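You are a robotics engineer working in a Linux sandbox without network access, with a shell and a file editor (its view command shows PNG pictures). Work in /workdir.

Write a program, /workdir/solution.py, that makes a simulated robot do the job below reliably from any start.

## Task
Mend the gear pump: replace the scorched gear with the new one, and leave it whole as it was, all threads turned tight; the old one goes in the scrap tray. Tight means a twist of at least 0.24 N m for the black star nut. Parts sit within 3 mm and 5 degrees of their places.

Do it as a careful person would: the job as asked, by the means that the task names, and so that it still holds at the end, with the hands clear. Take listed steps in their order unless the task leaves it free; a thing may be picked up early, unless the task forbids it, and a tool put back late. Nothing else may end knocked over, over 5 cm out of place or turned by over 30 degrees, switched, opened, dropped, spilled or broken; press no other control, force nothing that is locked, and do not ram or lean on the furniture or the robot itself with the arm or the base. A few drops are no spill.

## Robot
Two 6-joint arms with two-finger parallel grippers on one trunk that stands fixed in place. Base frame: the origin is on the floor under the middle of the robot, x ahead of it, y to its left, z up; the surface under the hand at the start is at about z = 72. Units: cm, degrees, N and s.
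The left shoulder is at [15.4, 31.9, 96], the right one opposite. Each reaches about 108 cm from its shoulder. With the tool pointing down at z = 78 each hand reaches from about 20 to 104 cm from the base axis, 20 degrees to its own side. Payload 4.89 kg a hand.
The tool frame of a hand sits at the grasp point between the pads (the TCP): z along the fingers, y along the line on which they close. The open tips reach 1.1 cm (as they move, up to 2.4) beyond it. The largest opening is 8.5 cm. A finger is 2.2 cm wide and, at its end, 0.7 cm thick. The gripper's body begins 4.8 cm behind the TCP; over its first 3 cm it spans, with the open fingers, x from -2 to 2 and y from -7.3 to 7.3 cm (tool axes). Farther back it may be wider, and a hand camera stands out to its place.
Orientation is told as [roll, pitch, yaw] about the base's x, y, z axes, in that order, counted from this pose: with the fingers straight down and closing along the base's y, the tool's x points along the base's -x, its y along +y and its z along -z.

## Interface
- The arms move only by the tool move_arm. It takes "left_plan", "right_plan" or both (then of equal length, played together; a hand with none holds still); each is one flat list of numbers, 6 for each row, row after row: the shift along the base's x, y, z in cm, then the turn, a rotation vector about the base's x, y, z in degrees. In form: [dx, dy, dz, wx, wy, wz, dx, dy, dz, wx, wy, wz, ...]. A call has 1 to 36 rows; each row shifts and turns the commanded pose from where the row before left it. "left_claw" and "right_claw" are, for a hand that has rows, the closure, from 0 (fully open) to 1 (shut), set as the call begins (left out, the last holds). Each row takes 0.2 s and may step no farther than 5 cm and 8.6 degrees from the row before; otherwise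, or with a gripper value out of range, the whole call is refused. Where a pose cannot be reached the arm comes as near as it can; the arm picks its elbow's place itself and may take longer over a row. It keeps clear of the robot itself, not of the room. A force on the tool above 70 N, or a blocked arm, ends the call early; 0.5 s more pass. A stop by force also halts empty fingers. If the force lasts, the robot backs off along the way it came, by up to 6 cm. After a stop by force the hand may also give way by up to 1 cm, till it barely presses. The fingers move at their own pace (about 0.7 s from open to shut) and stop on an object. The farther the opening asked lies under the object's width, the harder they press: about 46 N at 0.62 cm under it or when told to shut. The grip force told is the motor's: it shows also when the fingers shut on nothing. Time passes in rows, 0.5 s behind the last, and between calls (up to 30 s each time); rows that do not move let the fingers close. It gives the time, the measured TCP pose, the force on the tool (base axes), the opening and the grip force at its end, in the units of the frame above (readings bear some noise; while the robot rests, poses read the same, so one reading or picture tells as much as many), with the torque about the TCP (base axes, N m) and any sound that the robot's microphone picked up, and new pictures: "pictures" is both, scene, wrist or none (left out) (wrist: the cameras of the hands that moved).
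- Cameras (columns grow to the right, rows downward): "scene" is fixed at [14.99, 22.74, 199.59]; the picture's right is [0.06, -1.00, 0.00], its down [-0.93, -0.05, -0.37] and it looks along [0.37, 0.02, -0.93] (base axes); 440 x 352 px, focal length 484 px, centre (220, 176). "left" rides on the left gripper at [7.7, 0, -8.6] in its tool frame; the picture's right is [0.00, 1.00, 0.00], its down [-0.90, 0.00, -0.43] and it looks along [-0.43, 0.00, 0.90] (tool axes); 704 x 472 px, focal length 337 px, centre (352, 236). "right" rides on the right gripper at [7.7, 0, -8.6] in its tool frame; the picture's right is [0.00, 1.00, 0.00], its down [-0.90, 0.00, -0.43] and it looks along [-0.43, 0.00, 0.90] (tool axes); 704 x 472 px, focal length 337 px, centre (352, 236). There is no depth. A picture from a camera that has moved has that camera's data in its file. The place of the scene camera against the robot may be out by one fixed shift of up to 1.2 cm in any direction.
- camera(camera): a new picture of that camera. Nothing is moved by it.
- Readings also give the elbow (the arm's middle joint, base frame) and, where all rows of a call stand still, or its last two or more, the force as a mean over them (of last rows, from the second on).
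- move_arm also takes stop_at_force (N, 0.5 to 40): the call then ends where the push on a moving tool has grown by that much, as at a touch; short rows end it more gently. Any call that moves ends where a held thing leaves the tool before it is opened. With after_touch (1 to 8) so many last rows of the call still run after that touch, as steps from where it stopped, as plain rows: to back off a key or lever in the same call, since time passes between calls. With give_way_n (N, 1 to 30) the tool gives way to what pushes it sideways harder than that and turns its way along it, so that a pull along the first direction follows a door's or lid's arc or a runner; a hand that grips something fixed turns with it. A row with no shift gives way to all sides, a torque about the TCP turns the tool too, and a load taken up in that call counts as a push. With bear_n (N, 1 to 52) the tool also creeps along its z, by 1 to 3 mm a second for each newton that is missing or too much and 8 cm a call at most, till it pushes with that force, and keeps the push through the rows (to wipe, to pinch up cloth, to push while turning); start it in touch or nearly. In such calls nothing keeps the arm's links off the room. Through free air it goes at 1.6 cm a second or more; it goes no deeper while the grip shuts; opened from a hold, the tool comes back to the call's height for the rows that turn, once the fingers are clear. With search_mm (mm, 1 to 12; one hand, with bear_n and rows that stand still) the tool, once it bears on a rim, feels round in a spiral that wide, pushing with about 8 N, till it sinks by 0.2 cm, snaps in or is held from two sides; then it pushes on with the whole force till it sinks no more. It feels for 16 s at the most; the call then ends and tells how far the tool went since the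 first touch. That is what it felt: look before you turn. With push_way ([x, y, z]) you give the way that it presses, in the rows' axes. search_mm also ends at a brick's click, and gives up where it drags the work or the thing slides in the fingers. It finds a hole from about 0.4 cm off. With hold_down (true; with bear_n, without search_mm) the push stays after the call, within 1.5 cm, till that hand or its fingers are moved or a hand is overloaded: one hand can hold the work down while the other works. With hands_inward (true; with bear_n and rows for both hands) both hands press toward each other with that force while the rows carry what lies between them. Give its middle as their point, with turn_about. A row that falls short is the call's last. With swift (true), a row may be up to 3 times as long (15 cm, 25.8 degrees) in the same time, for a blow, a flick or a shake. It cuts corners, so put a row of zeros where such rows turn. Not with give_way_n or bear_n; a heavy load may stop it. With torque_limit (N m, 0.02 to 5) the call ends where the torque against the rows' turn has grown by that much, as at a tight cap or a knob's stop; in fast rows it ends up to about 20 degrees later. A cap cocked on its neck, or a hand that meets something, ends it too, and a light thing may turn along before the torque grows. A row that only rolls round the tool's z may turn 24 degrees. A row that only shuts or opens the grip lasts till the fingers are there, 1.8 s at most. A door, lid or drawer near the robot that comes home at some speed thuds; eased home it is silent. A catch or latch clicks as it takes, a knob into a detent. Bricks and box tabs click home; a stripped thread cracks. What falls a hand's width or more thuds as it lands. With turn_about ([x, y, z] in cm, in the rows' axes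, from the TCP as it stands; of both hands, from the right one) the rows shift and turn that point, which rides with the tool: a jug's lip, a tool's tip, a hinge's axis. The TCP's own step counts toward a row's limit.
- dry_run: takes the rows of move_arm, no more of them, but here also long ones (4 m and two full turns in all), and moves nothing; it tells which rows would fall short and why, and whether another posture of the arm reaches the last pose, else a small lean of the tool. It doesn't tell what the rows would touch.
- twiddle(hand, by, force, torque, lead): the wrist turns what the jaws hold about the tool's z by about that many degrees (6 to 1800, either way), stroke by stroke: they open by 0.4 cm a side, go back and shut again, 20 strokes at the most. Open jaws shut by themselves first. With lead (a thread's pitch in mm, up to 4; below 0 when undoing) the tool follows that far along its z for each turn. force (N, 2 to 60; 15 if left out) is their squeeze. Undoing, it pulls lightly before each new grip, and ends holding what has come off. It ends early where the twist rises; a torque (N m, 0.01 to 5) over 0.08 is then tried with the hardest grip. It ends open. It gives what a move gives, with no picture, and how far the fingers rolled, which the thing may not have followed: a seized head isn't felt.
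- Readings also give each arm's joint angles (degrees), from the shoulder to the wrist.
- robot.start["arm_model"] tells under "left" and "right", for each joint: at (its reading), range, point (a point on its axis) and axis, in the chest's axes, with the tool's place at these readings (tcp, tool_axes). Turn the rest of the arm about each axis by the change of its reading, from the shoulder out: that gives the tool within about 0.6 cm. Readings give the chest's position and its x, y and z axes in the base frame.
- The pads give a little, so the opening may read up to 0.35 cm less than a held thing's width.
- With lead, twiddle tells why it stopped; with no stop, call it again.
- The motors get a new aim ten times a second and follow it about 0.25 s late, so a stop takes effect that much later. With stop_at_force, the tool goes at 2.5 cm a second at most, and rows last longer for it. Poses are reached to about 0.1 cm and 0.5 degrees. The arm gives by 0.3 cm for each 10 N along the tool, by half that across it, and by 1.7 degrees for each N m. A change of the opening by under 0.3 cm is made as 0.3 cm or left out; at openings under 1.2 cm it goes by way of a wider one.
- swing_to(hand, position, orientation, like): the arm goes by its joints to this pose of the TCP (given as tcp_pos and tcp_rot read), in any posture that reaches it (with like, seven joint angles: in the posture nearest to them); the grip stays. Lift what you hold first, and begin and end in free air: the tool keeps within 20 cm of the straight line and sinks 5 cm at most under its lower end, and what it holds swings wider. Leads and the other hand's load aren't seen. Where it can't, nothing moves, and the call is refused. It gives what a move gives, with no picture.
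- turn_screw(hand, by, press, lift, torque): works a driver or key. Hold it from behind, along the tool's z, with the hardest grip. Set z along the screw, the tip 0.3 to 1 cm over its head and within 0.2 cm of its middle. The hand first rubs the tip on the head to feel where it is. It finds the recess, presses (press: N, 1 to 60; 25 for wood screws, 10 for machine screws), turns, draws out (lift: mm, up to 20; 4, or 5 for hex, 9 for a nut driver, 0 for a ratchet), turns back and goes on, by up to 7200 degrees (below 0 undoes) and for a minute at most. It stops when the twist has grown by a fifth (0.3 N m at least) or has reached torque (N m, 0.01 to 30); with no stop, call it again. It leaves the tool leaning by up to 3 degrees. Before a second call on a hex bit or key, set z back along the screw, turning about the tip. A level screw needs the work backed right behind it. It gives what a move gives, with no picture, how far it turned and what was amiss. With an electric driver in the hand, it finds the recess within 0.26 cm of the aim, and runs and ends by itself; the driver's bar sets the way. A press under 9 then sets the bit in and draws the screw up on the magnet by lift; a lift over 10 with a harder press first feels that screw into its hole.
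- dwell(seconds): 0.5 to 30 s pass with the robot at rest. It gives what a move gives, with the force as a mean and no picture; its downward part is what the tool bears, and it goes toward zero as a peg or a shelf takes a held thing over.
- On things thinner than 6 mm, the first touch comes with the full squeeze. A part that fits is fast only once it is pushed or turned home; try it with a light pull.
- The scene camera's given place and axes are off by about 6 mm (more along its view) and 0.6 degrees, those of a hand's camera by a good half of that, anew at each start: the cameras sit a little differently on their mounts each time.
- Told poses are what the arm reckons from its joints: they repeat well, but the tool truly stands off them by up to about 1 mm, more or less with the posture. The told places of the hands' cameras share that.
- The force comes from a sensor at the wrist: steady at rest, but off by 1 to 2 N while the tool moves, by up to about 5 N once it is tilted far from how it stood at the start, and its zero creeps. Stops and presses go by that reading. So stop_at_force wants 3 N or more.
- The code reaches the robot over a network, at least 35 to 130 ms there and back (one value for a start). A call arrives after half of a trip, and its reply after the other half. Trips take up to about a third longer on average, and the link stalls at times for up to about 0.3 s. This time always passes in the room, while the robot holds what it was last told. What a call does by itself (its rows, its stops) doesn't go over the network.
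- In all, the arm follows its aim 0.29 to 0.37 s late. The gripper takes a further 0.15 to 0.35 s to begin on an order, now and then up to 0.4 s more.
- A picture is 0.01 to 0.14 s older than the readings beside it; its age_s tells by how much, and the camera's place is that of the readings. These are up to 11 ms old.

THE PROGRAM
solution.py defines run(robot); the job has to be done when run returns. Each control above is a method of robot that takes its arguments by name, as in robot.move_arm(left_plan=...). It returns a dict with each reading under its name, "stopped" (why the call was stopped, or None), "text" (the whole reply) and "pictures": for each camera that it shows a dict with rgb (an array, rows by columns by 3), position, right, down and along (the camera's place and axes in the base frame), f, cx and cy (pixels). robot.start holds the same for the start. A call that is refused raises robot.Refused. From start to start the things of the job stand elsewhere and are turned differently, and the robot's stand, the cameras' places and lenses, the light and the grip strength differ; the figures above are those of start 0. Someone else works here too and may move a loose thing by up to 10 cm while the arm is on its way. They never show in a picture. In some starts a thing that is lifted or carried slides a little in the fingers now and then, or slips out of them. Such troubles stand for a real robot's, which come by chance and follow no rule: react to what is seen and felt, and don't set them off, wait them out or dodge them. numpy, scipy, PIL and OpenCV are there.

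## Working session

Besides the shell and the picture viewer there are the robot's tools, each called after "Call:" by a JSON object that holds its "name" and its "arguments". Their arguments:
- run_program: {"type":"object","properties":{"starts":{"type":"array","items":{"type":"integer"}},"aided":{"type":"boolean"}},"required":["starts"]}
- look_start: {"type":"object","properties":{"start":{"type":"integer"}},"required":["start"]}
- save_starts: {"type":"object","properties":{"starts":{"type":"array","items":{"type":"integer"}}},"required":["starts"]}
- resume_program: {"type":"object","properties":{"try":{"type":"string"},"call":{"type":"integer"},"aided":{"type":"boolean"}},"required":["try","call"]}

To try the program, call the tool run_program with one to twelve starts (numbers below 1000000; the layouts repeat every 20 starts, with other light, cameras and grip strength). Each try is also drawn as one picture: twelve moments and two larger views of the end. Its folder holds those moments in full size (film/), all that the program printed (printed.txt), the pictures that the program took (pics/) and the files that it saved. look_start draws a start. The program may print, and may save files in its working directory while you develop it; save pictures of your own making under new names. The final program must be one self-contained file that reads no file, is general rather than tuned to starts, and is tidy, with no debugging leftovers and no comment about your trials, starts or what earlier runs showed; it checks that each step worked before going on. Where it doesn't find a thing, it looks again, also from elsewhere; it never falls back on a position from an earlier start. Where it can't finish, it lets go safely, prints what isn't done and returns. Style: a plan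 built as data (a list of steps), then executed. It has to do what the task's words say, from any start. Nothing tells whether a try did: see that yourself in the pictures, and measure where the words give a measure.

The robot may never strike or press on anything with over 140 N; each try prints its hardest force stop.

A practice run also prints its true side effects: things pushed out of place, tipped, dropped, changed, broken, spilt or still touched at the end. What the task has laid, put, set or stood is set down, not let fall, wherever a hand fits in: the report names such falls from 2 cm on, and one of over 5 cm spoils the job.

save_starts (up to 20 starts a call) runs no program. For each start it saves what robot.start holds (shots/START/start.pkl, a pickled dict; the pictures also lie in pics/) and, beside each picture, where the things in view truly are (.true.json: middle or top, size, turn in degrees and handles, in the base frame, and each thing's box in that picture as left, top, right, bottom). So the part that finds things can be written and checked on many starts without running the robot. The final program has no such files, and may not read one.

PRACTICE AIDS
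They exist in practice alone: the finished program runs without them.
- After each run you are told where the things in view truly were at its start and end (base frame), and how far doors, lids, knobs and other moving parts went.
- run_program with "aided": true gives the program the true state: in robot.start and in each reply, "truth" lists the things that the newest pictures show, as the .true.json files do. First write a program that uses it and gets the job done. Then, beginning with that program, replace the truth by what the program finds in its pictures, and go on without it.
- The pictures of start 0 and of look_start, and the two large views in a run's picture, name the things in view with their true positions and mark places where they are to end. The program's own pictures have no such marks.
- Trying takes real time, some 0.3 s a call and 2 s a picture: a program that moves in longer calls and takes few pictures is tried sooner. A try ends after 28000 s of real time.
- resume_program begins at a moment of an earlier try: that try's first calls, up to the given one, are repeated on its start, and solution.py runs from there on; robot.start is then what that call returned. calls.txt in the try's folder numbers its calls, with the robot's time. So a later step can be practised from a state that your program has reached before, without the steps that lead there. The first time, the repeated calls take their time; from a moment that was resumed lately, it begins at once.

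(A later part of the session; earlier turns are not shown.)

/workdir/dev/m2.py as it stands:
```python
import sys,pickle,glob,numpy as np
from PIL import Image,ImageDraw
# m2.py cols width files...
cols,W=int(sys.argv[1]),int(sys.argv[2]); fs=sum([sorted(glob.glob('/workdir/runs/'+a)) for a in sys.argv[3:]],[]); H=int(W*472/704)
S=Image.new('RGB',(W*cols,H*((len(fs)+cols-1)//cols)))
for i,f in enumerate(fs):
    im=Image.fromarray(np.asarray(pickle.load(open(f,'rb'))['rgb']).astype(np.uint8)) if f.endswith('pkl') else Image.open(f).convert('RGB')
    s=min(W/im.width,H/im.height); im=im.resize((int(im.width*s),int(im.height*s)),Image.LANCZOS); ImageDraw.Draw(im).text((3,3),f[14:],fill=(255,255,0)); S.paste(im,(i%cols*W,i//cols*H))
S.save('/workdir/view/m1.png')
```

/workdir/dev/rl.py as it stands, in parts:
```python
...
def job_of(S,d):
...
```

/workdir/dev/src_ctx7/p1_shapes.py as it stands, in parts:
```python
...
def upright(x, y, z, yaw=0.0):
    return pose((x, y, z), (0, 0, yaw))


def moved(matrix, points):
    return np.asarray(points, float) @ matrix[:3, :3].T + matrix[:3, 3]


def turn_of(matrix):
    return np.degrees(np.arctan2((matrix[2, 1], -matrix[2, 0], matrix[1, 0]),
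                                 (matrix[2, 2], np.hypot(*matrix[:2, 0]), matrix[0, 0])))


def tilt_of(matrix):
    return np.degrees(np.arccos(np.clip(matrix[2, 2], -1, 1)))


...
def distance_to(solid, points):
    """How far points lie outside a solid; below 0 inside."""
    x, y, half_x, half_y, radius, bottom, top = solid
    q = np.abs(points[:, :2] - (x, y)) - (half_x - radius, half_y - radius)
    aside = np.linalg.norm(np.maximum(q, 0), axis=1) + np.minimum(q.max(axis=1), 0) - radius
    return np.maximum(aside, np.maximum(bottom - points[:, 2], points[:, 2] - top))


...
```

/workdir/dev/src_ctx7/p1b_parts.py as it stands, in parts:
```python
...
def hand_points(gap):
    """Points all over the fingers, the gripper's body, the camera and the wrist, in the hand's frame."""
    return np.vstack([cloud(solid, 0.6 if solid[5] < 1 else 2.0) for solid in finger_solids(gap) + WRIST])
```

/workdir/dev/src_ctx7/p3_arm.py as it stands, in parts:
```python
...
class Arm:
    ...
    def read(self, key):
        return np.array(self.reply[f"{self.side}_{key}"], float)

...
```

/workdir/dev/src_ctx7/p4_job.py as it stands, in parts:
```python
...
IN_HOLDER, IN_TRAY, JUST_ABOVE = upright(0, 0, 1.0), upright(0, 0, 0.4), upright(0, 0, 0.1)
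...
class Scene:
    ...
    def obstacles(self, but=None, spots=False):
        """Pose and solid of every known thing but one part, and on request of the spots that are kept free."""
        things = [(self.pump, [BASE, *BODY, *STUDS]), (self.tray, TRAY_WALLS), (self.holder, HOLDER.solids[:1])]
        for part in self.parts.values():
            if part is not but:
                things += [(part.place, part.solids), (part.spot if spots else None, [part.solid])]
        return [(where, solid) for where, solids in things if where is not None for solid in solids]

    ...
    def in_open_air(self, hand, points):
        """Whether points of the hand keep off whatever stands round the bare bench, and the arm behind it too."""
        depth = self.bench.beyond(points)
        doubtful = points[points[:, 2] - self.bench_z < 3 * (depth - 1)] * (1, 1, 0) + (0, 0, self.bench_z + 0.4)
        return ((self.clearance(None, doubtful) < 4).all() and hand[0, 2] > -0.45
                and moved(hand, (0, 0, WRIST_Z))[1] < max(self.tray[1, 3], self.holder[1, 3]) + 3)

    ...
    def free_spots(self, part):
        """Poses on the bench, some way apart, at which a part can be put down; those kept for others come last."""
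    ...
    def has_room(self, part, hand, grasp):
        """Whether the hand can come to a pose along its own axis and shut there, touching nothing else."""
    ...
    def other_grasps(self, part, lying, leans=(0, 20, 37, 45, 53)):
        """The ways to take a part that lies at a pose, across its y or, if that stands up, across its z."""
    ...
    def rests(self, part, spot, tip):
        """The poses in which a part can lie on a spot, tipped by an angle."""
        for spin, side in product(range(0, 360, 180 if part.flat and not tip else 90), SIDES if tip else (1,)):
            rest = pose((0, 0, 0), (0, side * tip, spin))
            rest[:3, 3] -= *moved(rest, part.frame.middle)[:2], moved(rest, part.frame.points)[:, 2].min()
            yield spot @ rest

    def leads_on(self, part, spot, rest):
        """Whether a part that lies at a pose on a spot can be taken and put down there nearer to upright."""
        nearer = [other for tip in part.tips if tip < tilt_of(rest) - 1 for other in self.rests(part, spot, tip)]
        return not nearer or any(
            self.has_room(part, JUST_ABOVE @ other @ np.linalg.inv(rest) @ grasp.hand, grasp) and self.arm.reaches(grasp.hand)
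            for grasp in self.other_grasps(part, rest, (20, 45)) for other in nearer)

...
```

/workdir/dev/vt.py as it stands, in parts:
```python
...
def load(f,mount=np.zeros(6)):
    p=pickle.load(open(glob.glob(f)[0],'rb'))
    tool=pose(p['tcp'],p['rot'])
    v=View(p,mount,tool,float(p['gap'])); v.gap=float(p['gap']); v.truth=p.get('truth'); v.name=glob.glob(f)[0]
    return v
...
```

Call:
{"name": "run_program", "arguments": {"starts": [62,63,64,65]}}

```text
start 62: the program ran to its end; ended at 1138 s after 592 calls; force stops 0; side effects: none; picture: runs/036_start62/film.png
truly, at the start (base frame, cm): new gear middle [56.9, -0.4, 75.5], turned -121.0 degrees; bronze wear plate middle [54.5, 20.0, 78.6], turned -90.0 degrees; gear pump cover middle [54.5, 20.0, 80.3], turned -90.0 degrees; black star nut middle [54.5, 24.7, 82.3], turned -90.0 degrees; black star nut middle [54.5, 15.3, 82.3], turned -90.0 degrees; scrap top [65.0, 42.0, 72.4], turned -90.0 degrees; wooden gear holder middle [56.9, -0.4, 72.9], turned -121.0 degrees; scrap tray middle [65.0, 42.0, 73.5], turned -90.0 degrees; thin blue hose middle [54.2, -22.7, 72.4]; thin blue hose middle [64.9, -22.7, 72.4]; thin blue hose middle [43.5, -22.7, 72.4]
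truly, at the end (base frame, cm): bronze wear plate middle [54.5, 20.0, 78.6], turned -90.0 degrees; gear pump cover middle [54.5, 20.0, 80.3], turned -90.0 degrees; black star nut middle [54.5, 24.7, 82.3], turned -21.0 degrees; black star nut middle [54.5, 15.3, 82.3], turned -24.0 degrees; scorched gear middle [65.0, 42.2, 74.9], turned -54.0 degrees; scrap top [65.0, 42.0, 72.4], turned -90.0 degrees; wooden gear holder middle [56.9, -0.4, 72.9], turned -121.0 degrees; scrap tray middle [65.0, 42.0, 73.5], turned -90.0 degrees; gear pump leaflet middle [85.4, 25.8, 85.3], turned -91.0 degrees
Trouble with the step to take off the cover: a move was stopped (stopped in row 1 (left hand): the held thing left the tool; the commanded pose is now the measured one).
Trouble with the step to take off the wear plate: a move was stopped (stopped in row 6 (left hand): the held thing left the tool; the commanded pose is now the measured one).
Trouble with the step to fit the wear plate: a move was stopped (stopped in row 4 (left hand): the held thing left the tool; the commanded pose is now the measured one).
The pump is mended.

start 63: the program ran to its end; ended at 902 s after 492 calls; force stops 0; side effects: none; picture: runs/036_start63/film.png
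truly, at the start (base frame, cm): new gear middle [67.4, 2.0, 75.5], turned -90.0 degrees; bronze wear plate middle [59.5, 25.0, 78.6], turned -90.0 degrees; gear pump cover middle [59.5, 25.0, 80.3], turned -90.0 degrees; black star nut middle [59.5, 29.7, 82.3], turned -90.0 degrees; black star nut middle [59.5, 20.3, 82.3], turned -90.0 degrees; scrap top [70.0, 47.0, 72.4], turned -90.0 degrees; wooden gear holder middle [67.4, 2.0, 72.9], turned -90.0 degrees; thin blue hose middle [59.2, -17.7, 72.4]; thin blue hose middle [48.5, -17.7, 72.4]; thin blue hose middle [69.9, -17.7, 72.4]; gear pump leaflet middle [87.9, 22.2, 85.3], turned -92.0 degrees; scrap tray middle [70.0, 47.0, 73.5], turned -90.0 degrees; blue hose coupler middle [56.9, -28.2, 72.8], turned -127.0 degrees; blue hose coupler middle [50.8, -28.2, 72.8], turned -146.0 degrees
truly, at the end (base frame, cm): bronze wear plate middle [59.5, 25.1, 78.6], turned -90.0 degrees; gear pump cover middle [59.5, 25.0, 80.3], turned -90.0 degrees; black star nut middle [59.5, 29.7, 82.3], turned -19.0 degrees; black star nut middle [59.5, 20.3, 82.3], turned 22.0 degrees; scorched gear middle [70.1, 47.2, 74.9], turned -88.0 degrees; scrap top [70.0, 47.0, 72.4], turned -90.0 degrees; wooden gear holder middle [67.3, 2.0, 72.9], turned -90.0 degrees; gear pump leaflet middle [87.9, 22.2, 85.3], turned -92.0 degrees; scrap tray middle [70.0, 47.0, 73.5], turned -90.0 degrees
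The pump is mended.

start 64: the program ran to its end; ended at 842 s after 494 calls; force stops 0; side effects: none; picture: runs/036_start64/film.png
truly, at the start (base frame, cm): new gear middle [38.9, 0.8, 75.5], turned -91.0 degrees; bronze wear plate middle [39.5, 15.0, 78.6], turned -90.0 degrees; gear pump cover middle [39.5, 15.0, 80.3], turned -90.0 degrees; black star nut middle [39.5, 19.7, 82.3], turned -90.0 degrees; black star nut middle [39.5, 10.3, 82.3], turned -90.0 degrees; scrap top [50.0, 37.0, 72.4], turned -90.0 degrees; gear pump leaflet middle [69.2, 11.6, 85.3], turned -96.0 degrees; wooden gear holder middle [38.9, 0.8, 72.9], turned -91.0 degrees; scrap tray middle [50.0, 37.0, 73.5], turned -90.0 degrees
truly, at the end (base frame, cm): bronze wear plate middle [39.4, 15.1, 78.6], turned -90.0 degrees; gear pump cover middle [39.5, 15.0, 80.3], turned -90.0 degrees; black star nut middle [39.5, 19.7, 82.3], turned -26.0 degrees; black star nut middle [39.5, 10.3, 82.3], turned -18.0 degrees; scorched gear middle [50.0, 37.1, 74.9], turned -54.0 degrees; scrap top [50.0, 37.0, 72.4], turned -90.0 degrees; wooden gear holder middle [38.9, 0.8, 72.9], turned -91.0 degrees; scrap tray middle [50.0, 37.0, 73.5], turned -90.0 degrees; gear pump leaflet middle [69.2, 11.6, 85.3], turned -96.0 degrees; blue hose coupler middle [30.8, -38.2, 72.8], turned -146.0 degrees; blue hose coupler middle [26.2, -38.2, 72.8], turned -127.0 degrees; blue hose coupler middle [36.9, -38.2, 72.8], turned -127.0 degrees; blue hose coupler middle [41.5, -38.2, 72.8], turned -146.0 degrees; hose chart middle [66.9, -60.0, 85.3], turned -90.0 degrees; blue hose coupler middle [47.6, -38.2, 72.8], turned -127.0 degrees
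Trouble with the step to fit the cover: the cover is not between the fingers.
The pump is mended.

start 65: the program ran to its end; ended at 839 s after 488 calls; force stops 0; side effects: none; picture: runs/036_start65/film.png
truly, at the start (base frame, cm): new gear middle [47.4, 4.4, 75.5], turned -62.0 degrees; bronze wear plate middle [49.5, 25.0, 78.6], turned -90.0 degrees; gear pump cover middle [49.5, 25.0, 80.3], turned -90.0 degrees; black star nut middle [49.5, 29.7, 82.3], turned -90.0 degrees; black star nut middle [49.5, 20.3, 82.3], turned -90.0 degrees; scrap top [60.0, 47.0, 72.4], turned -90.0 degrees; wooden gear holder middle [47.4, 4.4, 72.9], turned -62.0 degrees; scrap tray middle [60.0, 47.0, 73.5], turned -90.0 degrees; thin blue hose middle [38.5, -17.7, 72.4]; thin blue hose middle [49.2, -17.7, 72.4]
truly, at the end (base frame, cm): bronze wear plate middle [49.6, 25.1, 78.6], turned -90.0 degrees; gear pump cover middle [49.5, 25.1, 80.3], turned -90.0 degrees; black star nut middle [49.5, 29.7, 82.3], turned -33.0 degrees; black star nut middle [49.5, 20.3, 82.3], turned -20.0 degrees; scorched gear middle [60.0, 47.3, 74.9], turned -90.0 degrees; scrap top [60.0, 47.0, 72.4], turned -90.0 degrees; wooden gear holder middle [47.4, 4.4, 72.9], turned -62.0 degrees; scrap tray middle [60.0, 47.0, 73.5], turned -90.0 degrees; gear pump leaflet middle [80.9, 31.6, 85.3], turned -91.0 degrees
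The pump is mended.
```

```bash
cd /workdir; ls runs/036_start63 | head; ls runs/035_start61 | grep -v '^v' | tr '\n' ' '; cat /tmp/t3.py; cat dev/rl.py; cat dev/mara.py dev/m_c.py
```

```text
calls.txt
film
film.png
pics
printed.txt
solution.py
bench.pk calls.txt film film.png log.txt pics printed.txt s01.pk s02.pk s03.pk s04.pk s05.pk s06.pk s07.pk s08.pk s09.pk s10.pk s11.pk s12.pk s13.pk s14.pk s15.pk s16.pk s17.pk s18.pk s19.pk s20.pk s21.pk s22.pk s23.pk s24.pk s25.pk s26.pk s27.pk s28.pk s29.pk s30.pk s31.pk s32.pk s33.pk s34.pk s35.pk s36.pk s37.pk s38.pk s39.pk s40.pk s41.pk s42.pk s43.pk s44.pk s45.pk s46.pk s47.pk s48.pk s49.pk s50.pk s51.pk s52.pk s53.pk s54.pk s55.pk s56.pk s57.pk s58.pk s59.pk s60.pk s61.pk s62.pk s63.pk s64.pk s65.pk s66.pk s67.pk s68.pk s69.pk s70.pk s71.pk solution.py import sys; G=sys.argv[1:]; sys.argv=['x','src']; __name__='t'
exec(open('/workdir/dev/rl.py').read())
for a in G:
    d,snap=a.split('/'); d='/workdir/runs/'+d; S=pickle.load(open(f'{d}/{snap}.pk','rb')); j=job_of(S,d); part=j.parts[S['tag'].split(':')[1]]
    t=time.time(); g=j.choose_grasp(part); print(a,part.name,part.place[:3,3]-j.pump[:3,3],'axis',part.place[:3,2],'->',g and (g.hand[:3,3]-j.pump[:3,3],turn_of(g.hand),g.width,g.opening,round(tilt_of(g.rest))),f"{time.time()-t:.0f}s",flush=True)
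"""replay search_for snapshots: python dev/rl.py srcdir 'glob' [name filter] [seed]"""
import sys,pickle,glob,time,os
src=sys.argv[1]
for f in ('p0_head','p1_shapes','p1b_parts','p2_vision','p3_arm','p4_job'): exec(open(f'/workdir/{src}/{f}.py').read())
np.set_printoptions(suppress=True, precision=1, linewidth=200)
N={"first nut":"black star nut","second nut":"black star nut","cover":"gear pump cover","wear plate":"bronze wear plate"}
def L(f):
    p=pickle.load(open(f,'rb')); v=View(p,p['mount'],pose(p['tcp'],p['rot']),float(p['gap'])); v.truth=p['truth']; v.screens.append((BODY,p['pump'])); return v
def job_of(S,d):
    j=Job.__new__(Job); j.parts=all_parts(); j.arm=type('A',(),dict(yaw_range=S['yaw_range'],reaches=lambda s,h:True))()
    for k in('pump','tray','holder','bench_z'): setattr(j,k,S[k])
    for k,(a,b,c) in S['parts'].items(): j.parts[k].place,j.parts[k].spot,j.parts[k].seat=a,b,c
    if 'drive gear' not in S['parts']:
        j.parts['drive gear'].place=j.pump@GEAR_SEATS[0]; j.parts['scorched gear'].seat=GEAR_SEATS[1]
        if j.parts['new gear'].seat is None: j.parts['new gear'].seat=GEAR_SEATS[1]; j.parts['scorched gear'].place=j.pump@GEAR_SEATS[1]
        elif j.parts['new gear'].seat[0,3]<0: j.parts['drive gear'].place=j.pump@GEAR_SEATS[1]; j.parts['scorched gear'].seat=GEAR_SEATS[0]
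    j.first_views=[L(f"{d}/v{k:03d}.pkl") for k in range(7,S['first']+1)]
    j.bench=Bench(j.pump[:3,3],j.first_views)
    return j
if __name__=='__main__':
  for f in sorted(glob.glob(f'/workdir/runs/{sys.argv[2]}/s*.pk')):
    S=pickle.load(open(f,'rb')); d=os.path.dirname(f)
    if not S['tag'].startswith('search_for') or (len(sys.argv)>3 and sys.argv[3] not in S['tag']) or not os.path.exists(f"{d}/v{S['n']+3:03d}.pkl"): continue
    j=job_of(S,d); j.rng=np.random.default_rng(int(sys.argv[4]) if len(sys.argv)>4 else 0)
    V=[L(f"{d}/v{k:03d}.pkl") for k in range(S['n']+1,S['n']+1+len(j.first_views))]; j.survey=lambda:V
    part=j.parts[S['tag'].split(':')[1]]; R={}
    _l=globals().setdefault('_l0',locate_loose)
    def locate_loose(*a): R['r']=_l(*a); return R['r']
    t=time.time(); j.search_for(part); found,score=(R['r'][0] if R['r'] else (None,0)) if isinstance(R['r'],list) else R['r']
    T=[t for v in V for t in v.truth if t['name']==N.get(part.name,part.name) and 'centre' in t]
    if not T or found is None: print(f[14:],part.name,'no truth' if not T else 'none',round(score,2)); continue
    c=moved(found,(0,0,part.size[2]/2)); T=min(T,key=lambda t:np.linalg.norm(t['centre']-c)); e=np.linalg.norm(T['centre']-c)
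    print(f[14:],part.name,'OK ' if e<1 else 'NEAR' if e<2.5 else 'BAD',f"s{score:.2f} err{e:.1f} tilt {tilt_of(found):.0f}/{T['tilt']}",np.array(T['centre'])-j.pump[:3,3],[(round(float(np.linalg.norm(moved(a,(0,0,part.size[2]/2))-T['centre'])),1),round(b,2)) for a,b in R['r'][1:]],f"{time.time()-t:.0f}s",flush=True)

# ---- drop marathon (dev only): drop a part again and again along its way, rescue it each time
def _drop(job,name,lo,hi,way=None):
    rng=_S.setdefault("rng",np.random.default_rng(int(job.robot.start["pictures"]["left"]["rgb"].sum())+MARA_SEED))
    part=job.parts[name]
    if not job.held:
        job.find(part); job.keep_spot(part); job.pick(part)
        if job.on_stud(part): job.unscrew(part)
        job.lift()
    o=moved(job.pump,part.seat[:3,3])[:2] if part.seat is not None else job.pump[:2,3]
    if isinstance(way,str): way=tuple(getattr(job,way)[:2,3]-o)
    d=rng.uniform(lo,hi); way=np.array(way if way else part.spot[:2,3]-o,float); p=o+way/np.linalg.norm(way)*d
    z=job.highest(part)-job.grip[2,3]+.9
    job.travel(np.array([*p,z]),np.array([0,0,job.usual_yaw(part)]))
    job.arm.set_gap(part.width+.7); job.arm.play([np.zeros(6)]*7); job.arm.set_gap(0)
    T=[t for t in job.arm.reply.get("truth") or [] if t["name"]==_NAMES.get(part.name,part.name)]
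    _L("INJ",part.name,"at",(p-job.pump[:2,3]).round(1),"->",[((np.array(t["centre"])-job.pump[:3,3]).round(1).tolist(),t["yaw"],t["tilt"]) for t in T],"gap",job.arm.gap)
    job.recover()
def _rounds(name,n,lo,hi,way=None,rescue=Job.take_off): return [x for k in range(n) for x in [("d",_drop,name,lo,hi,way),("r "+name,rescue,name)]]
_P={s[0]:i for i,s in enumerate(PLAN)}; MARA_SEED=0
def _tip(job,name,tip,forget=True):
    part=job.parts[name]; old=Part.tips
    if not job.held:
        job.find(part)
        Part.tips=property(lambda s:(tip,)); job.is_handy=lambda p:False; job.leads_on=lambda *a:True
        try: job.pick(part)
        finally: Part.tips=old; del job.is_handy, job.leads_on
        job.lift()
    job.set_down(part.spot@job.grasp.rest)
    T=[t for t in job.arm.reply.get("truth") or [] if t["name"]==_NAMES.get(part.name,part.name)]
    _L("INJ tip",tip,part.name,"->",[((np.array(t["centre"])-job.pump[:3,3]).round(1).tolist(),t["yaw"],t["tilt"]) for t in T])
    if forget: part.place=None; part.fallen=True
def _over(name): return [("t",_tip,name,90,False),("t",_tip,name,180),("r",Job.take_off,name)]

PLAN=PLAN[:3]+_rounds("first nut",3,2,16)+_rounds("second nut",3,0,7)
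```

View /workdir/runs/036_start63/film.png

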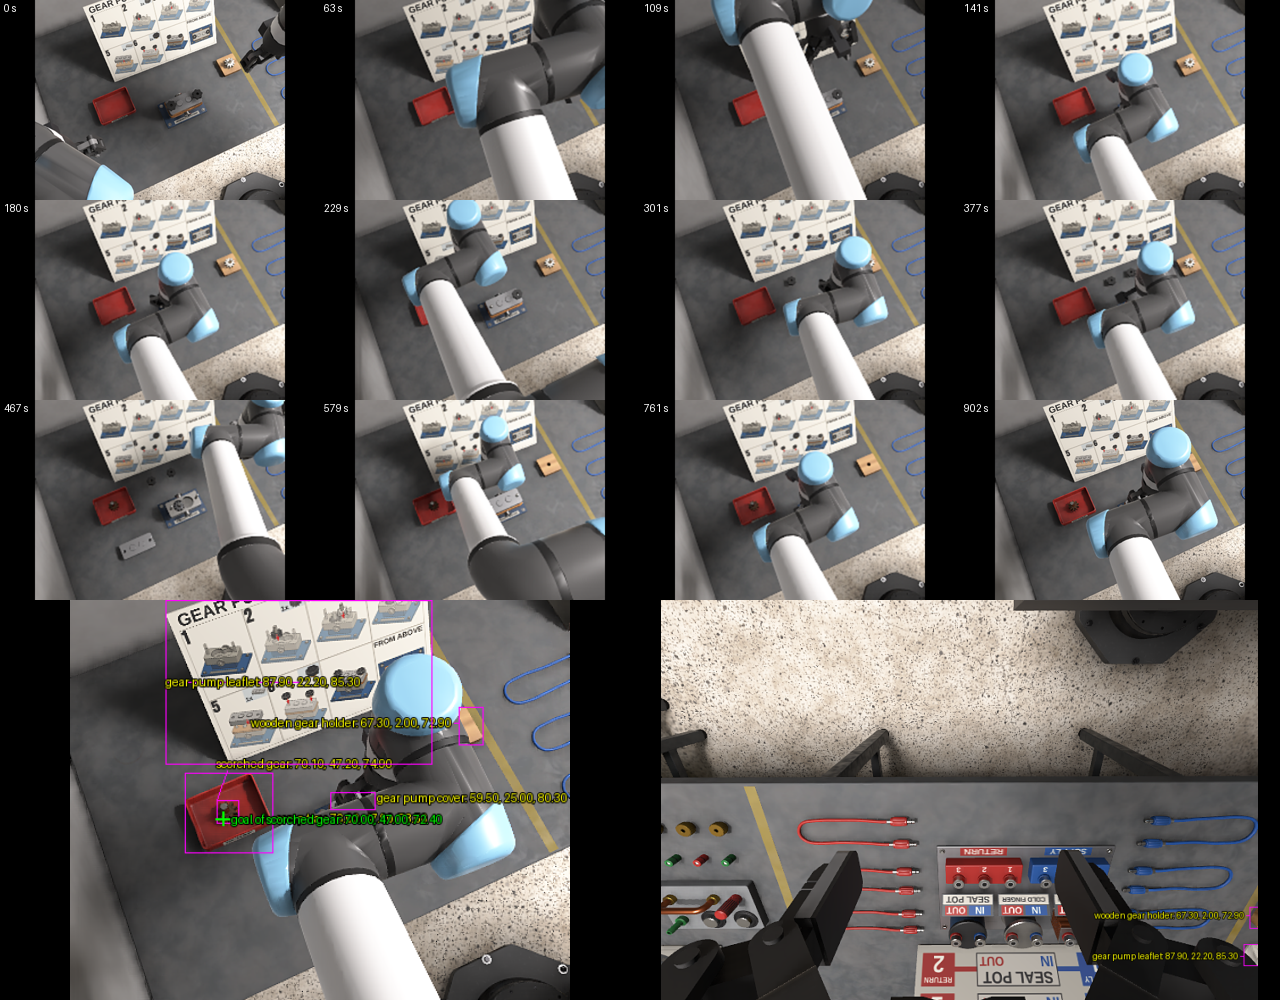

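```bash
cd /workdir && grep -nE "SNAP|= choose_grasp|INJ|!! " runs/035_start61/log.txt | cut -c1-230 | head -70
```

```text
124:  = choose_grasp -> G<[49.51 24.67 84.26] [ 0. -0.  0.]> open4.6 plain=True rest<[0. 0. 0.] [ 0. -0.  0.]> yaw0 
213: INJ first nut at [2.9 5. ] -> [] gap 0.0
221:   SNAP s01 search_for:first nut lastpic v016
331:   SNAP s02 choose_grasp:first nut lastpic v024
333:   = choose_grasp -> G<[58.31 19.83 74.98] [-1.6 20.  11.1]> open5.05 plain=False rest<[ 0.  -0.   2.1] [-180.     0.   -69.4]> yaw-90 [51.6s]
381:   SNAP s03 choose_grasp:first nut lastpic v028
383:   = choose_grasp -> G<[64.4  10.07 74.95] [-0.4 20.   9.1]> open5.05 plain=False rest<[ 0.  -0.   2.1] [-180.    -0.    88.5]> yaw-90 [76.6s]
431:   SNAP s04 choose_grasp:first nut lastpic v032
433:   = choose_grasp -> G<[64.4  10.14 74.95] [-0.2 20.  12.7]> open5.05 plain=False rest<[ 0.  -0.   2.1] [ 180.    0. -169.]> yaw-90 [50.2s]
481:   SNAP s05 choose_grasp:first nut lastpic v036
483:   = choose_grasp -> G<[62.57  9.54 74.9 ] [  0.  -20.   21.2]> open5.05 plain=False rest<[ 0.  -0.   2.1] [180.   -0.  106.4]> yaw90 [73.1s]
531:   SNAP s06 choose_grasp:first nut lastpic v040
533:   = choose_grasp -> G<[62.58  9.57 74.9 ] [  0.  -20.   17.3]> open5.05 plain=False rest<[ 0.  -0.   2.1] [-180.     0.   -25.6]> yaw90 [72.8s]
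581:   SNAP s07 choose_grasp:first nut lastpic v044
583:   = choose_grasp -> G<[64.46  9.74 74.96] [-0.6 20.  -7.4]> open5.05 plain=False rest<[ 0.  -0.   2.1] [180.   -0.  150.1]> yaw-90 [75.0s]
601:  !! set_down Trouble('the first nut is not in the hand')
602: !! take_off Trouble('the first nut is not in the hand')
610:   SNAP s08 search_for:first nut lastpic v045
720:   SNAP s09 choose_grasp:first nut lastpic v053
722:   = choose_grasp -> G<[63.42 10.02 75.24] [ 0.  -0.1 -1.9]> open5.05 plain=False rest<[-0.    1.16  1.54] [ 90.  -60.5   0. ]> yaw90 [8.0s]
770:   SNAP s10 choose_grasp:first nut lastpic v057
772:   = choose_grasp -> G<[63.96  7.57 74.75] [  0.   45.  -88.4]> open5.05 plain=False rest<[0. 0. 0.] [   0.     0.  -179.4]> yaw90 [7.0s]
785:  !! set_down Trouble('a move was stopped (stopped in row 5 (left hand): the held thing left the tool; the commanded pose is now the measured one)')
786: !! take_off Trouble('a move was stopped (stopped in row 5 (left hand): the held thing left the tool; the commanded pose is now the measured one)')
794:   SNAP s11 search_for:first nut lastpic v057
909:   SNAP s12 choose_grasp:first nut lastpic v065
911:   = choose_grasp -> G<[65.3  23.47 74.97] [  0.9 -20.   35.3]> open5.05 plain=False rest<[ 0.  -0.   2.1] [180.   -0.  114.8]> yaw90 [20.8s]
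959:   SNAP s13 choose_grasp:first nut lastpic v069
961:   = choose_grasp -> G<[64.53  9.88 74.92] [-0.3 20.  13.6]> open5.05 plain=False rest<[ 0.  -0.   2.1] [-180.    -0.    11.1]> yaw-90 [50.8s]
1009:   SNAP s14 choose_grasp:first nut lastpic v073
1011:   = choose_grasp -> G<[64.4   9.77 74.93] [-0.4 20.  -8.7]> open5.05 plain=False rest<[ 0.  -0.   2.1] [-180.    -0.    32.1]> yaw-90 [72.2s]
1059:   SNAP s15 choose_grasp:first nut lastpic v077
1061:   = choose_grasp -> G<[62.51  9.93 74.91] [  0.2 -20.   -2.3]> open5.05 plain=False rest<[ 0.  -0.   2.1] [-180.     0.   -82.6]> yaw90 [60.2s]
1109:   SNAP s16 choose_grasp:first nut lastpic v081
1111:   = choose_grasp -> G<[64.41 10.19 74.96] [-0.4 20.  15.8]> open5.05 plain=False rest<[ 0.  -0.   2.1] [-180.    -0.    19.1]> yaw-90 [73.7s]
1159:   SNAP s17 choose_grasp:first nut lastpic v085
1161:   = choose_grasp -> G<[64.42  9.88 74.95] [-0.7 20.  -2. ]> open5.05 plain=False rest<[ 0.  -0.   2.1] [ 180.     0.  -120.1]> yaw-90 [48.4s]
1183: !! take_off Trouble('the first nut does not come to lie on the bench')
1214:   SNAP s18 choose_grasp:first nut lastpic v089
1216:   = choose_grasp -> G<[64.38 10.01 74.93] [-0.3 20.   9.3]> open5.05 plain=False rest<[ 0.  -0.   2.1] [-180.    -0.    89.5]> yaw-90 [65.4s]
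1264:   SNAP s19 choose_grasp:first nut lastpic v093
1266:   = choose_grasp -> G<[64.38 10.23 74.93] [-0.6 20.  17.4]> open5.05 plain=False rest<[ 0.  -0.   2.1] [ 180.     0.  -172.5]> yaw-90 [72.7s]
1276:  !! set_down Trouble('a move was stopped (stopped in row 4 (left hand): the held thing left the tool; the commanded pose is now the measured one)')
1277: !! take_off Trouble('a move was stopped (stopped in row 4 (left hand): the held thing left the tool; the commanded pose is now the measured one)')
1285:   SNAP s20 search_for:first nut lastpic v093
1397:   SNAP s21 choose_grasp:first nut lastpic v101
1399:   = choose_grasp -> G<[64.27 10.32 74.94] [-0.3 20.  10.6]> open5.05 plain=False rest<[ 0.  -0.   2.1] [-180.    -0.    82.1]> yaw-90 [75.7s]
1447:   SNAP s22 choose_grasp:first nut lastpic v105
1449:   = choose_grasp -> G<[64.45 10.22 74.94] [-0.8 20.  14.4]> open5.05 plain=False rest<[ 0.  -0.   2.1] [-180.    -0.    78.8]> yaw-90 [53.5s]
1459:  !! set_down Trouble('a move was stopped (stopped in row 5 (left hand): the held thing left the tool; the commanded pose is now the measured one)')
1460: !! take_off Trouble('a move was stopped (stopped in row 5 (left hand): the held thing left the tool; the commanded pose is now the measured one)')
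1468:   SNAP s23 search_for:first nut lastpic v105
1579:   SNAP s24 choose_grasp:first nut lastpic v113
1581:   = choose_grasp -> G<[63.45  9.02 75.21] [-0.  -0.4 88. ]> open5.05 plain=False rest<[-0.    1.16  1.54] [-90.   23.6 180. ]> yaw-90 [10.0s]
1629:   SNAP s25 choose_grasp:first nut lastpic v117
1631:   = choose_grasp -> G<[63.71  8.5  75.55] [ -0.  -45.   91.4]> open5.05 plain=False rest<[ 0.  0. -0.] [  0.   -0.  -84.9]> yaw-90 [6.9s]
1702:  = choose_grasp -> G<[63.5   9.99 75.14] [ 0. -0.  0.]> open4.6 plain=True rest<[0. 0. 0.] [ 0. -0.  0.]> yaw0 
1715: INJ first nut at [1.9 2.7] -> [([1.9, 2.7, 10.4], -126.0, 0), ([0.0, -4.7, 10.4], -90.0, 0)] gap 0.0
1723:   SNAP s26 search_for:first nut lastpic v124
1839:   = choose_grasp -> G<[51.42 22.63 84.34] [ 0. -0.  0.]> open4.6 plain=True rest<[0. 0. 0.] [ 0. -0.  0.]> yaw0 
1876:  = choose_grasp -> G<[63.43  9.96 75.14] [ 0. -0.  0.]> open4.6 plain=True rest<[0. 0. 0.] [ 0. -0.  0.]> yaw0 
1889: INJ first nut at [ 8.8 -4.6] -> [([8.8, -4.5, 1.1], -133.0, 0), ([0.0, -4.7, 10.4], -90.0, 0)] gap 0.0
1897:   SNAP s27 search_for:first nut lastpic v138
2006:   SNAP s28 choose_grasp:first nut lastpic v146
2008:   = choose_grasp -> G<[58.28 15.41 75.14] [  0.   -0.  145.5]> open5.05 plain=False rest<[-0. -0.  0.] [   0.   -0. -150.]> yaw90 [26.8s]
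2076:  = choose_grasp -> G<[49.47 15.27 84.39] [ 0. -0.  0.]> open4.6 plain=True rest<[0. 0. 0.] [ 0. -0.  0.]> yaw0 
2160: INJ second nut at [ 2.6 -4.2] -> [([14.0, -10.2, 1.1], 171.0, 0), ([17.6, -4.1, 1.1], -26.0, 180)] gap 0.0
2168:   SNAP s29 search_for:second nut lastpic v156
2280:   SNAP s30 choose_grasp:second nut lastpic v164
2282:   = choose_grasp -> G<[65.75 15.41 74.75] [  0.5 -20.   17. ]> open5.05 plain=False rest<[-0.   0.   2.1] [-180.    -0.  -172.6]> yaw-90 [33.5s]
```

```bash
cd /workdir && grep -nE "SNAP|= choose_grasp|INJ|!! " runs/035_start57/log.txt | cut -c1-230 | head -40; cat dev/ed.py; cat dev/ev2.py
```

```text
122:  = choose_grasp -> G<[49.55 29.7  84.43] [ 0. -0.  0.]> open4.6 plain=True rest<[0. 0. 0.] [ 0. -0.  0.]> yaw0 
211: INJ first nut at [4.2 5.1] -> [([19.3, 6.3, 1.8], -151.0, 107), ([-0.1, -4.7, 10.3], -90.0, 0)] gap 0.0
219:   SNAP s01 search_for:first nut lastpic v016
328:   SNAP s02 choose_grasp:first nut lastpic v024
330:   = choose_grasp -> G<[68.08 31.5  75.28] [ -0.  -17.4  -7.7]> open5.05 plain=False rest<[ 0.   -1.16  1.54] [-90.  -12.3  -0. ]> yaw-90 [39.7s]
378:   SNAP s03 choose_grasp:first nut lastpic v028
380:   = choose_grasp -> G<[57.54  4.52 74.87] [  0.  -37.  -90.2]> open5.05 plain=False rest<[ 0.  0. -0.] [   0.    -0.  -115.4]> yaw-90 [4.5s]
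451:  = choose_grasp -> G<[57.6   2.96 75.18] [ 0. -0.  0.]> open4.6 plain=True rest<[0. 0. 0.] [ 0. -0.  0.]> yaw0 
464: INJ first nut at [ 2.3 -3.1] -> [([7.1, -2.7, 1.3], 151.0, 44), ([-0.1, -4.7, 10.3], -90.0, 0)] gap 0.0
472:   SNAP s04 search_for:first nut lastpic v035
577:   SNAP s05 choose_grasp:first nut lastpic v043
579:  !! pick Trouble('the fingers cannot get at the first nut')
580: !! take_off Trouble('the fingers cannot get at the first nut')
611:   SNAP s06 choose_grasp:first nut lastpic v046
613:  !! pick Trouble('the fingers cannot get at the first nut')
614: !! take_off Trouble('the fingers cannot get at the first nut')
645:   SNAP s07 choose_grasp:first nut lastpic v049
647:  !! pick Trouble('the fingers cannot get at the first nut')
648: !! take_off Trouble('the fingers cannot get at the first nut')
679:   SNAP s08 choose_grasp:first nut lastpic v052
681:  !! pick Trouble('the fingers cannot get at the first nut')
682: !! take_off Trouble('the fingers cannot get at the first nut')
713:   SNAP s09 choose_grasp:first nut lastpic v055
715:  !! pick Trouble('the fingers cannot get at the first nut')
716: !! take_off Trouble('the fingers cannot get at the first nut')
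747:   SNAP s10 choose_grasp:first nut lastpic v058
749:  !! pick Trouble('the fingers cannot get at the first nut')
750: !! take_off Trouble('the fingers cannot get at the first nut')
781:   SNAP s11 choose_grasp:first nut lastpic v061
783:  !! pick Trouble('the fingers cannot get at the first nut')
784: !! take_off Trouble('the fingers cannot get at the first nut')
815:   SNAP s12 choose_grasp:first nut lastpic v064
817:  !! pick Trouble('the fingers cannot get at the first nut')
818: !! take_off Trouble('the fingers cannot get at the first nut')
def sub(f,a,b,n=1):
    s=open(f).read(); assert s.count(a)>=1,(f,a); assert n==0 or s.count(a)==n,(f,a,s.count(a)); open(f,'w').write(s.replace(a,b))
def between(f,a,b,new):
    s=open(f).read(); i=s.index(a); j=s.index(b,i) if b else len(s); open(f,'w').write(s[:i]+new+s[j:])
p0,p1,pb,p2,p3,p4=[f'/workdir/src/{n}.py' for n in('p0_head','p1_shapes','p1b_parts','p2_vision','p3_arm','p4_job')]
import sys,glob,re
for d in sorted(glob.glob('/workdir/runs/'+sys.argv[1])):
    print('==',d[-11:]); last=None;n=0
    for l in open(d+'/log.txt'):
        if re.search(r'INJ|= look_round|= choose_grasp -> .*plain=False|MOVED|= set_down',l) or ('!!' in l and not l.startswith('  ')) :
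            l=re.sub(r' +',' ',l.strip()); l=re.sub(r'; the commanded pose.*','',l).replace('np.float64','').replace('plain=False','').replace('= choose_grasp -> ','   ').replace('= look_round ->','     lr')
            l=re.sub(r'\[\d+\.\ds\]|a move was stopped \(stopped in|\(left hand\):|Trouble','',l); l=re.sub(r'rest<\[.*?\]','rest<',l)
            if 'lr True' in l: continue
            if l!=last: print(' ',l[:130]); n+=1
            last=l
            if n>int(sys.argv[2]) if len(sys.argv)>2 else 0: break
```

```bash
cd /workdir && cat > /tmp/t4.py <<'E'
import sys; G=sys.argv[1:]; sys.argv=['x','src']; __name__='t'
exec(open('/workdir/dev/rl.py').read())
from collections import Counter
d,snap=G[0].split('/'); d='/workdir/runs/'+d; S=pickle.load(open(f'{d}/{snap}.pk','rb')); j=job_of(S,d); part=j.parts[S['tag'].split(':')[1]]
print('pump',j.pump[:3,3],'holder',j.holder[:3,3],'tray',j.tray[:3,3],'yaw',j.arm.yaw_range,'part',part.place[:3,3],tilt_of(part.place))
level=np.degrees(np.arctan2(part.place[2,1],part.place[2,0]))
grasps=[g for r in level+np.arange(0,180,30) for g in j.other_grasps(part,part.place@upright(0,0,0,r))]
print(len(grasps),sorted(Counter((int(round(turn_of(g.hand)[1])),int(round(turn_of(g.hand)[2]))) for g in grasps).items()))
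spots=list(islice(j.free_spots(part),20))
print([tuple(s[:2,3].round(1)) for s in spots])
for spot in spots[:4]:
    for rest in j.rests(part,spot,90):
        ok=[g for g in grasps if j.has_room(part,JUST_ABOVE@rest@np.linalg.inv(g.lying)@g.hand,g)]
        print(spot[:2,3],turn_of(rest),len(ok),set((int(round(turn_of(g.hand)[1])),int(round(turn_of(g.hand)[2]))) for g in ok),j.leads_on(part,spot,rest))
spot=spots[0]
for rest in j.rests(part,spot,180):
    gs=list(j.other_grasps(part,rest,(20,45)))
    print('180',turn_of(rest),[(turn_of(g.hand).round(),turn_of(o).round(),turn_of(JUST_ABOVE@o@np.linalg.inv(rest)@g.hand).round()) for g in gs for t in (0,90) for o in j.rests(part,spot,t) if j.has_room(part,JUST_ABOVE@o@np.linalg.inv(rest)@g.hand,g)][:2])
E
python /tmp/t4.py 035_start61/s03
```

```text
pump [49.5 20.  71.9] holder [55.7  0.5 71.9] tray [60.  42.2 71.9] yaw (np.float64(-172.3), np.float64(147.7)) part [63.4  9.9 74. ] 179.33980791840708
201 [((-37, -81), 3), ((-20, -81), 6), ((-20, -51), 4), ((-20, 9), 6), ((-20, 39), 3), ((-20, 69), 6), ((-1, -51), 12), ((-1, -21), 12), ((-1, 9), 12), ((0, -141), 2), ((0, -51), 8), ((0, -21), 12), ((0, 9), 12), ((0, 39), 24), ((0, 129), 8), ((1, 129), 8), ((20, -171), 6), ((20, -141), 6), ((20, -111), 6), ((20, -21), 5), ((20, 9), 6), ((20, 39), 5), ((20, 99), 6), ((20, 129), 6), ((37, -110), 3), ((37, 99), 3), ((37, 129), 2), ((45, -110), 4), ((45, 99), 2), ((53, -110), 2), ((53, 98), 1)]
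[(np.float64(63.5), np.float64(10.0)), (np.float64(63.5), np.float64(26.0)), (np.float64(59.5), np.float64(30.0)), (np.float64(39.5), np.float64(26.0)), (np.float64(65.5), np.float64(2.0)), (np.float64(39.5), np.float64(20.0)), (np.float64(39.5), np.float64(14.0)), (np.float64(71.5), np.float64(-0.0)), (np.float64(35.5), np.float64(30.0)), (np.float64(77.5), np.float64(-0.0)), (np.float64(35.5), np.float64(36.0)), (np.float64(33.5), np.float64(20.0)), (np.float64(35.5), np.float64(10.0)), (np.float64(35.5), np.float64(42.0)), (np.float64(29.5), np.float64(34.0)), (np.float64(35.5), np.float64(4.0)), (np.float64(29.5), np.float64(40.0)), (np.float64(35.5), np.float64(-2.0)), (np.float64(63.5), np.float64(20.0)), (np.float64(49.5), np.float64(40.0))]
[63.5 10. ] [  0. -90.   0.] 0 set() False
[63.5 10. ] [ 0. 90.  0.] 0 set() False
[63.5 10. ] [  0. -90.  90.] 0 set() True
[63.5 10. ] [ 0. 90. 90.] 1 {(53, 98)} False
[63.5 10. ] [  0. -90. 180.] 0 set() False
[63.5 10. ] [  0.  90. 180.] 0 set() False
[63.5 10. ] [  0. -90. -90.] 2 {(53, -110)} False
[63.5 10. ] [  0.  90. -90.] 0 set() True
[63.5 26. ] [  0. -90.   0.] 0 set() False
[63.5 26. ] [ 0. 90.  0.] 0 set() False
[63.5 26. ] [  0. -90.  90.] 0 set() False
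[63.5 26. ] [ 0. 90. 90.] 0 set() False
[63.5 26. ] [  0. -90. 180.] 0 set() False
[63.5 26. ] [  0.  90. 180.] 0 set() False
[63.5 26. ] [  0. -90. -90.] 0 set() False
[63.5 26. ] [  0.  90. -90.] 0 set() False
[59.5 30. ] [  0. -90.   0.] 0 set() False
[59.5 30. ] [ 0. 90.  0.] 0 set() False
[59.5 30. ] [  0. -90.  90.] 0 set() False
[59.5 30. ] [ 0. 90. 90.] 0 set() False
[59.5 30. ] [  0. -90. 180.] 0 set() False
[59.5 30. ] [  0.  90. 180.] 0 set() False
[59.5 30. ] [  0. -90. -90.] 0 set() False
[59.5 30. ] [  0.  90. -90.] 0 set() False
[39.5 26. ] [  0. -90.   0.] 0 set() False
[39.5 26. ] [ 0. 90.  0.] 0 set() False
[39.5 26. ] [  0. -90.  90.] 2 {(53, -110)} False
[39.5 26. ] [ 0. 90. 90.] 0 set() True
[39.5 26. ] [  0. -90. 180.] 0 set() False
[39.5 26. ] [  0.  90. 180.] 0 set() False
[39.5 26. ] [  0. -90. -90.] 0 set() True
[39.5 26. ] [  0.  90. -90.] 1 {(53, 98)} False
180 [180.  -0. 180.] []
180 [180.   0. 180.] []
180 [180.  -0. -90.] []
180 [180.   0. -90.] []
180 [180.  -0.  -0.] []
180 [180.   0.  -0.] []
180 [180.  -0.  90.] [(array([  0.,  45., -90.]), array([ 0., 90., 90.]), array([  0., -45.,  90.])), (array([  0.,  45., -90.]), array([ 0., 90., 90.]), array([  0., -45.,  90.]))]
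180 [180.   0.  90.] [(array([  0.,  45., -90.]), array([ 0., 90., 90.]), array([  0., -45.,  90.])), (array([  0.,  45., -90.]), array([ 0., 90., 90.]), array([  0., -45.,  90.]))]
```

```bash
cd /workdir && cat > /tmp/t5.py <<'E'
import sys; G=sys.argv[1:]; sys.argv=['x','src']; __name__='t'
exec(open('/workdir/dev/rl.py').read())
from collections import Counter
d,snap=G[0].split('/'); d='/workdir/runs/'+d; S=pickle.load(open(f'{d}/{snap}.pk','rb')); j=job_of(S,d); part=j.parts[S['tag'].split(':')[1]]
print('pump',j.pump[:3,3],'holder',j.holder[:3,3]-j.pump[:3,3],turn_of(j.holder),'tray',j.tray[:3,3],'yaw',j.arm.yaw_range,'part',part.place[:3,3]-j.pump[:3,3],tilt_of(part.place),part.place[:3,2])
level=np.degrees(np.arctan2(part.place[2,1],part.place[2,0]))
R=[]
def hr(part,hand,grasp):
    stages = [(grasp.width, 0), (grasp.opening, 0), (grasp.opening, 2), (grasp.opening, 4)]
    points = moved(hand, np.vstack([hand_points(gap) + (0, 0, back) for gap, back in stages]))
    c=[distance_to(s,moved(np.linalg.inv(w),points)).min() for w,s in j.obstacles(part)]
    R.append((round(min(min(c)-.1,points[:,2].min()-j.bench_z),2),int(np.argmin(c)),round(points[:,2].min()-j.bench_z,2),j.in_open_air(hand,points),round(tilt_of(hand)),turn_of(hand).round(),grasp.width,grasp.opening,roll))
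    return False
j.has_room=hr
for roll in range(-90,90,15): list(j.other_grasps(part,part.place@upright(0,0,0,level+roll)))
for r in sorted(R,key=lambda r:-r[0])[:14]: print(r)
print([ (k,s) for k,(w,s) in enumerate(j.obstacles(part))])
E
python /tmp/t5.py 035_start57/s05; python dev/m2.py 3 600 '035_start57/v04[1-3].pkl'
```

```text
pump [49.6 25.  72. ] holder [11.9 -4.9  0. ] [  0.   -0.  -18.1] tray [59.9 47.  72. ] yaw (np.float64(-159.1), np.float64(160.9)) part [ 7.7 -2.2  0.5] 42.579459995437084 [-0.5 -0.5  0.7]
(np.float64(0.07), 0, np.float64(0.07), np.True_, 36, array([-36.,  -0., 173.]), 3.25, 4.15, -60)
(np.float64(-0.07), 0, np.float64(-0.07), np.True_, 36, array([-36.,  -0., 173.]), 3.25, 5.05, -60)
(np.float64(-0.08), 11, np.float64(-0.08), np.True_, 36, array([-36.,  -0., 173.]), 3.25, 4.15, -60)
(np.float64(-0.18), 14, np.float64(-0.18), np.True_, 41, array([-41.,  -0., 155.]), 3.25, 4.15, -75)
(np.float64(-0.22), 11, np.float64(-0.22), np.True_, 36, array([-36.,  -0., 173.]), 3.25, 4.15, -60)
(np.float64(-0.22), 11, np.float64(-0.22), np.True_, 36, array([-36.,  -0., 173.]), 3.25, 5.05, -60)
(np.float64(-0.23), 11, np.float64(0.06), np.True_, 36, array([-36.,  -0., 173.]), 3.25, 4.15, -60)
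(np.float64(-0.25), 0, np.float64(-0.25), np.True_, 41, array([-41.,  -0., 155.]), 3.25, 4.15, -75)
(np.float64(-0.25), 11, np.float64(-0.09), np.True_, 36, array([-36.,  -0., 173.]), 3.25, 5.05, -60)
(np.float64(-0.28), 0, np.float64(-0.28), np.True_, 41, array([-41.,  -0., 155.]), 3.25, 5.05, -75)
(np.float64(-0.3), 11, np.float64(-0.23), np.True_, 40, array([38., 16.,  5.]), 3.25, 4.15, -60)
(np.float64(-0.3), 11, np.float64(-0.23), np.True_, 40, array([ -38.,  -16., -175.]), 3.25, 4.15, -60)
(np.float64(-0.31), 11, np.float64(-0.23), np.True_, 36, array([-36.,  -0., 173.]), 3.25, 5.05, -60)
(np.float64(-0.32), 11, np.float64(-0.09), np.True_, 36, array([-36.,  -0., 173.]), 3.25, 4.15, -60)
[(0, (0, 0, 7.7, 4.75, 0.1, 0, 0.8)), (1, (0, 0, 4.3, 2.2, 0.1, 0.8, 2.4)), (2, (0, 0, 5.8, 2.6, 0.6, 2.4, 6.2)), (3, (0, 0, 1.3, 4.2, 0.2, 3.4, 5.8)), (4, (-4.7, 0, 0.5, 0.5, 0.5, 6.2, 10.4)), (5, (4.7, 0, 0.5, 0.5, 0.5, 6.2, 10.4)), (6, (0, 0, 6.5, 5.0, 0.8, 0, 0.4)), (7, (-6.3, 0, 0.2, 5.0, 0.1, 0, 3.0)), (8, (6.3, 0, 0.2, 5.0, 0.1, 0, 3.0)), (9, (0, -4.8, 6.5, 0.2, 0.1, 0, 3.0)), (10, (0, 4.8, 6.5, 0.2, 0.1, 0, 3.0)), (11, (0, 0, 3.5, 3.5, 0.5, 0, 1.8)), (12, (0, 0, 6.0, 2.9, 0.6, 0, 0.8)), (13, (0, 0, 5.8, 2.6, 0.6, 0, 2.6)), (14, (0, 0, 1.7, 1.7, 0.6, 0, 2.1)), (15, (0, 0, 1.9, 1.9, 1.9, 0.8, 2.4)), (16, (0, 0, 0.62, 0.62, 0.62, 0, 5.0)), (17, (0, 0, 1.9, 1.9, 1.9, 0.8, 2.4)), (18, (0, 0, 0.62, 0.62, 0.62, 0, 5.0)), (19, (0, 0, 1.9, 1.9, 1.9, 0.8, 2.4)), (20, (0, 0, 0.62, 0.62, 0.62, 0, 5.0))]
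```

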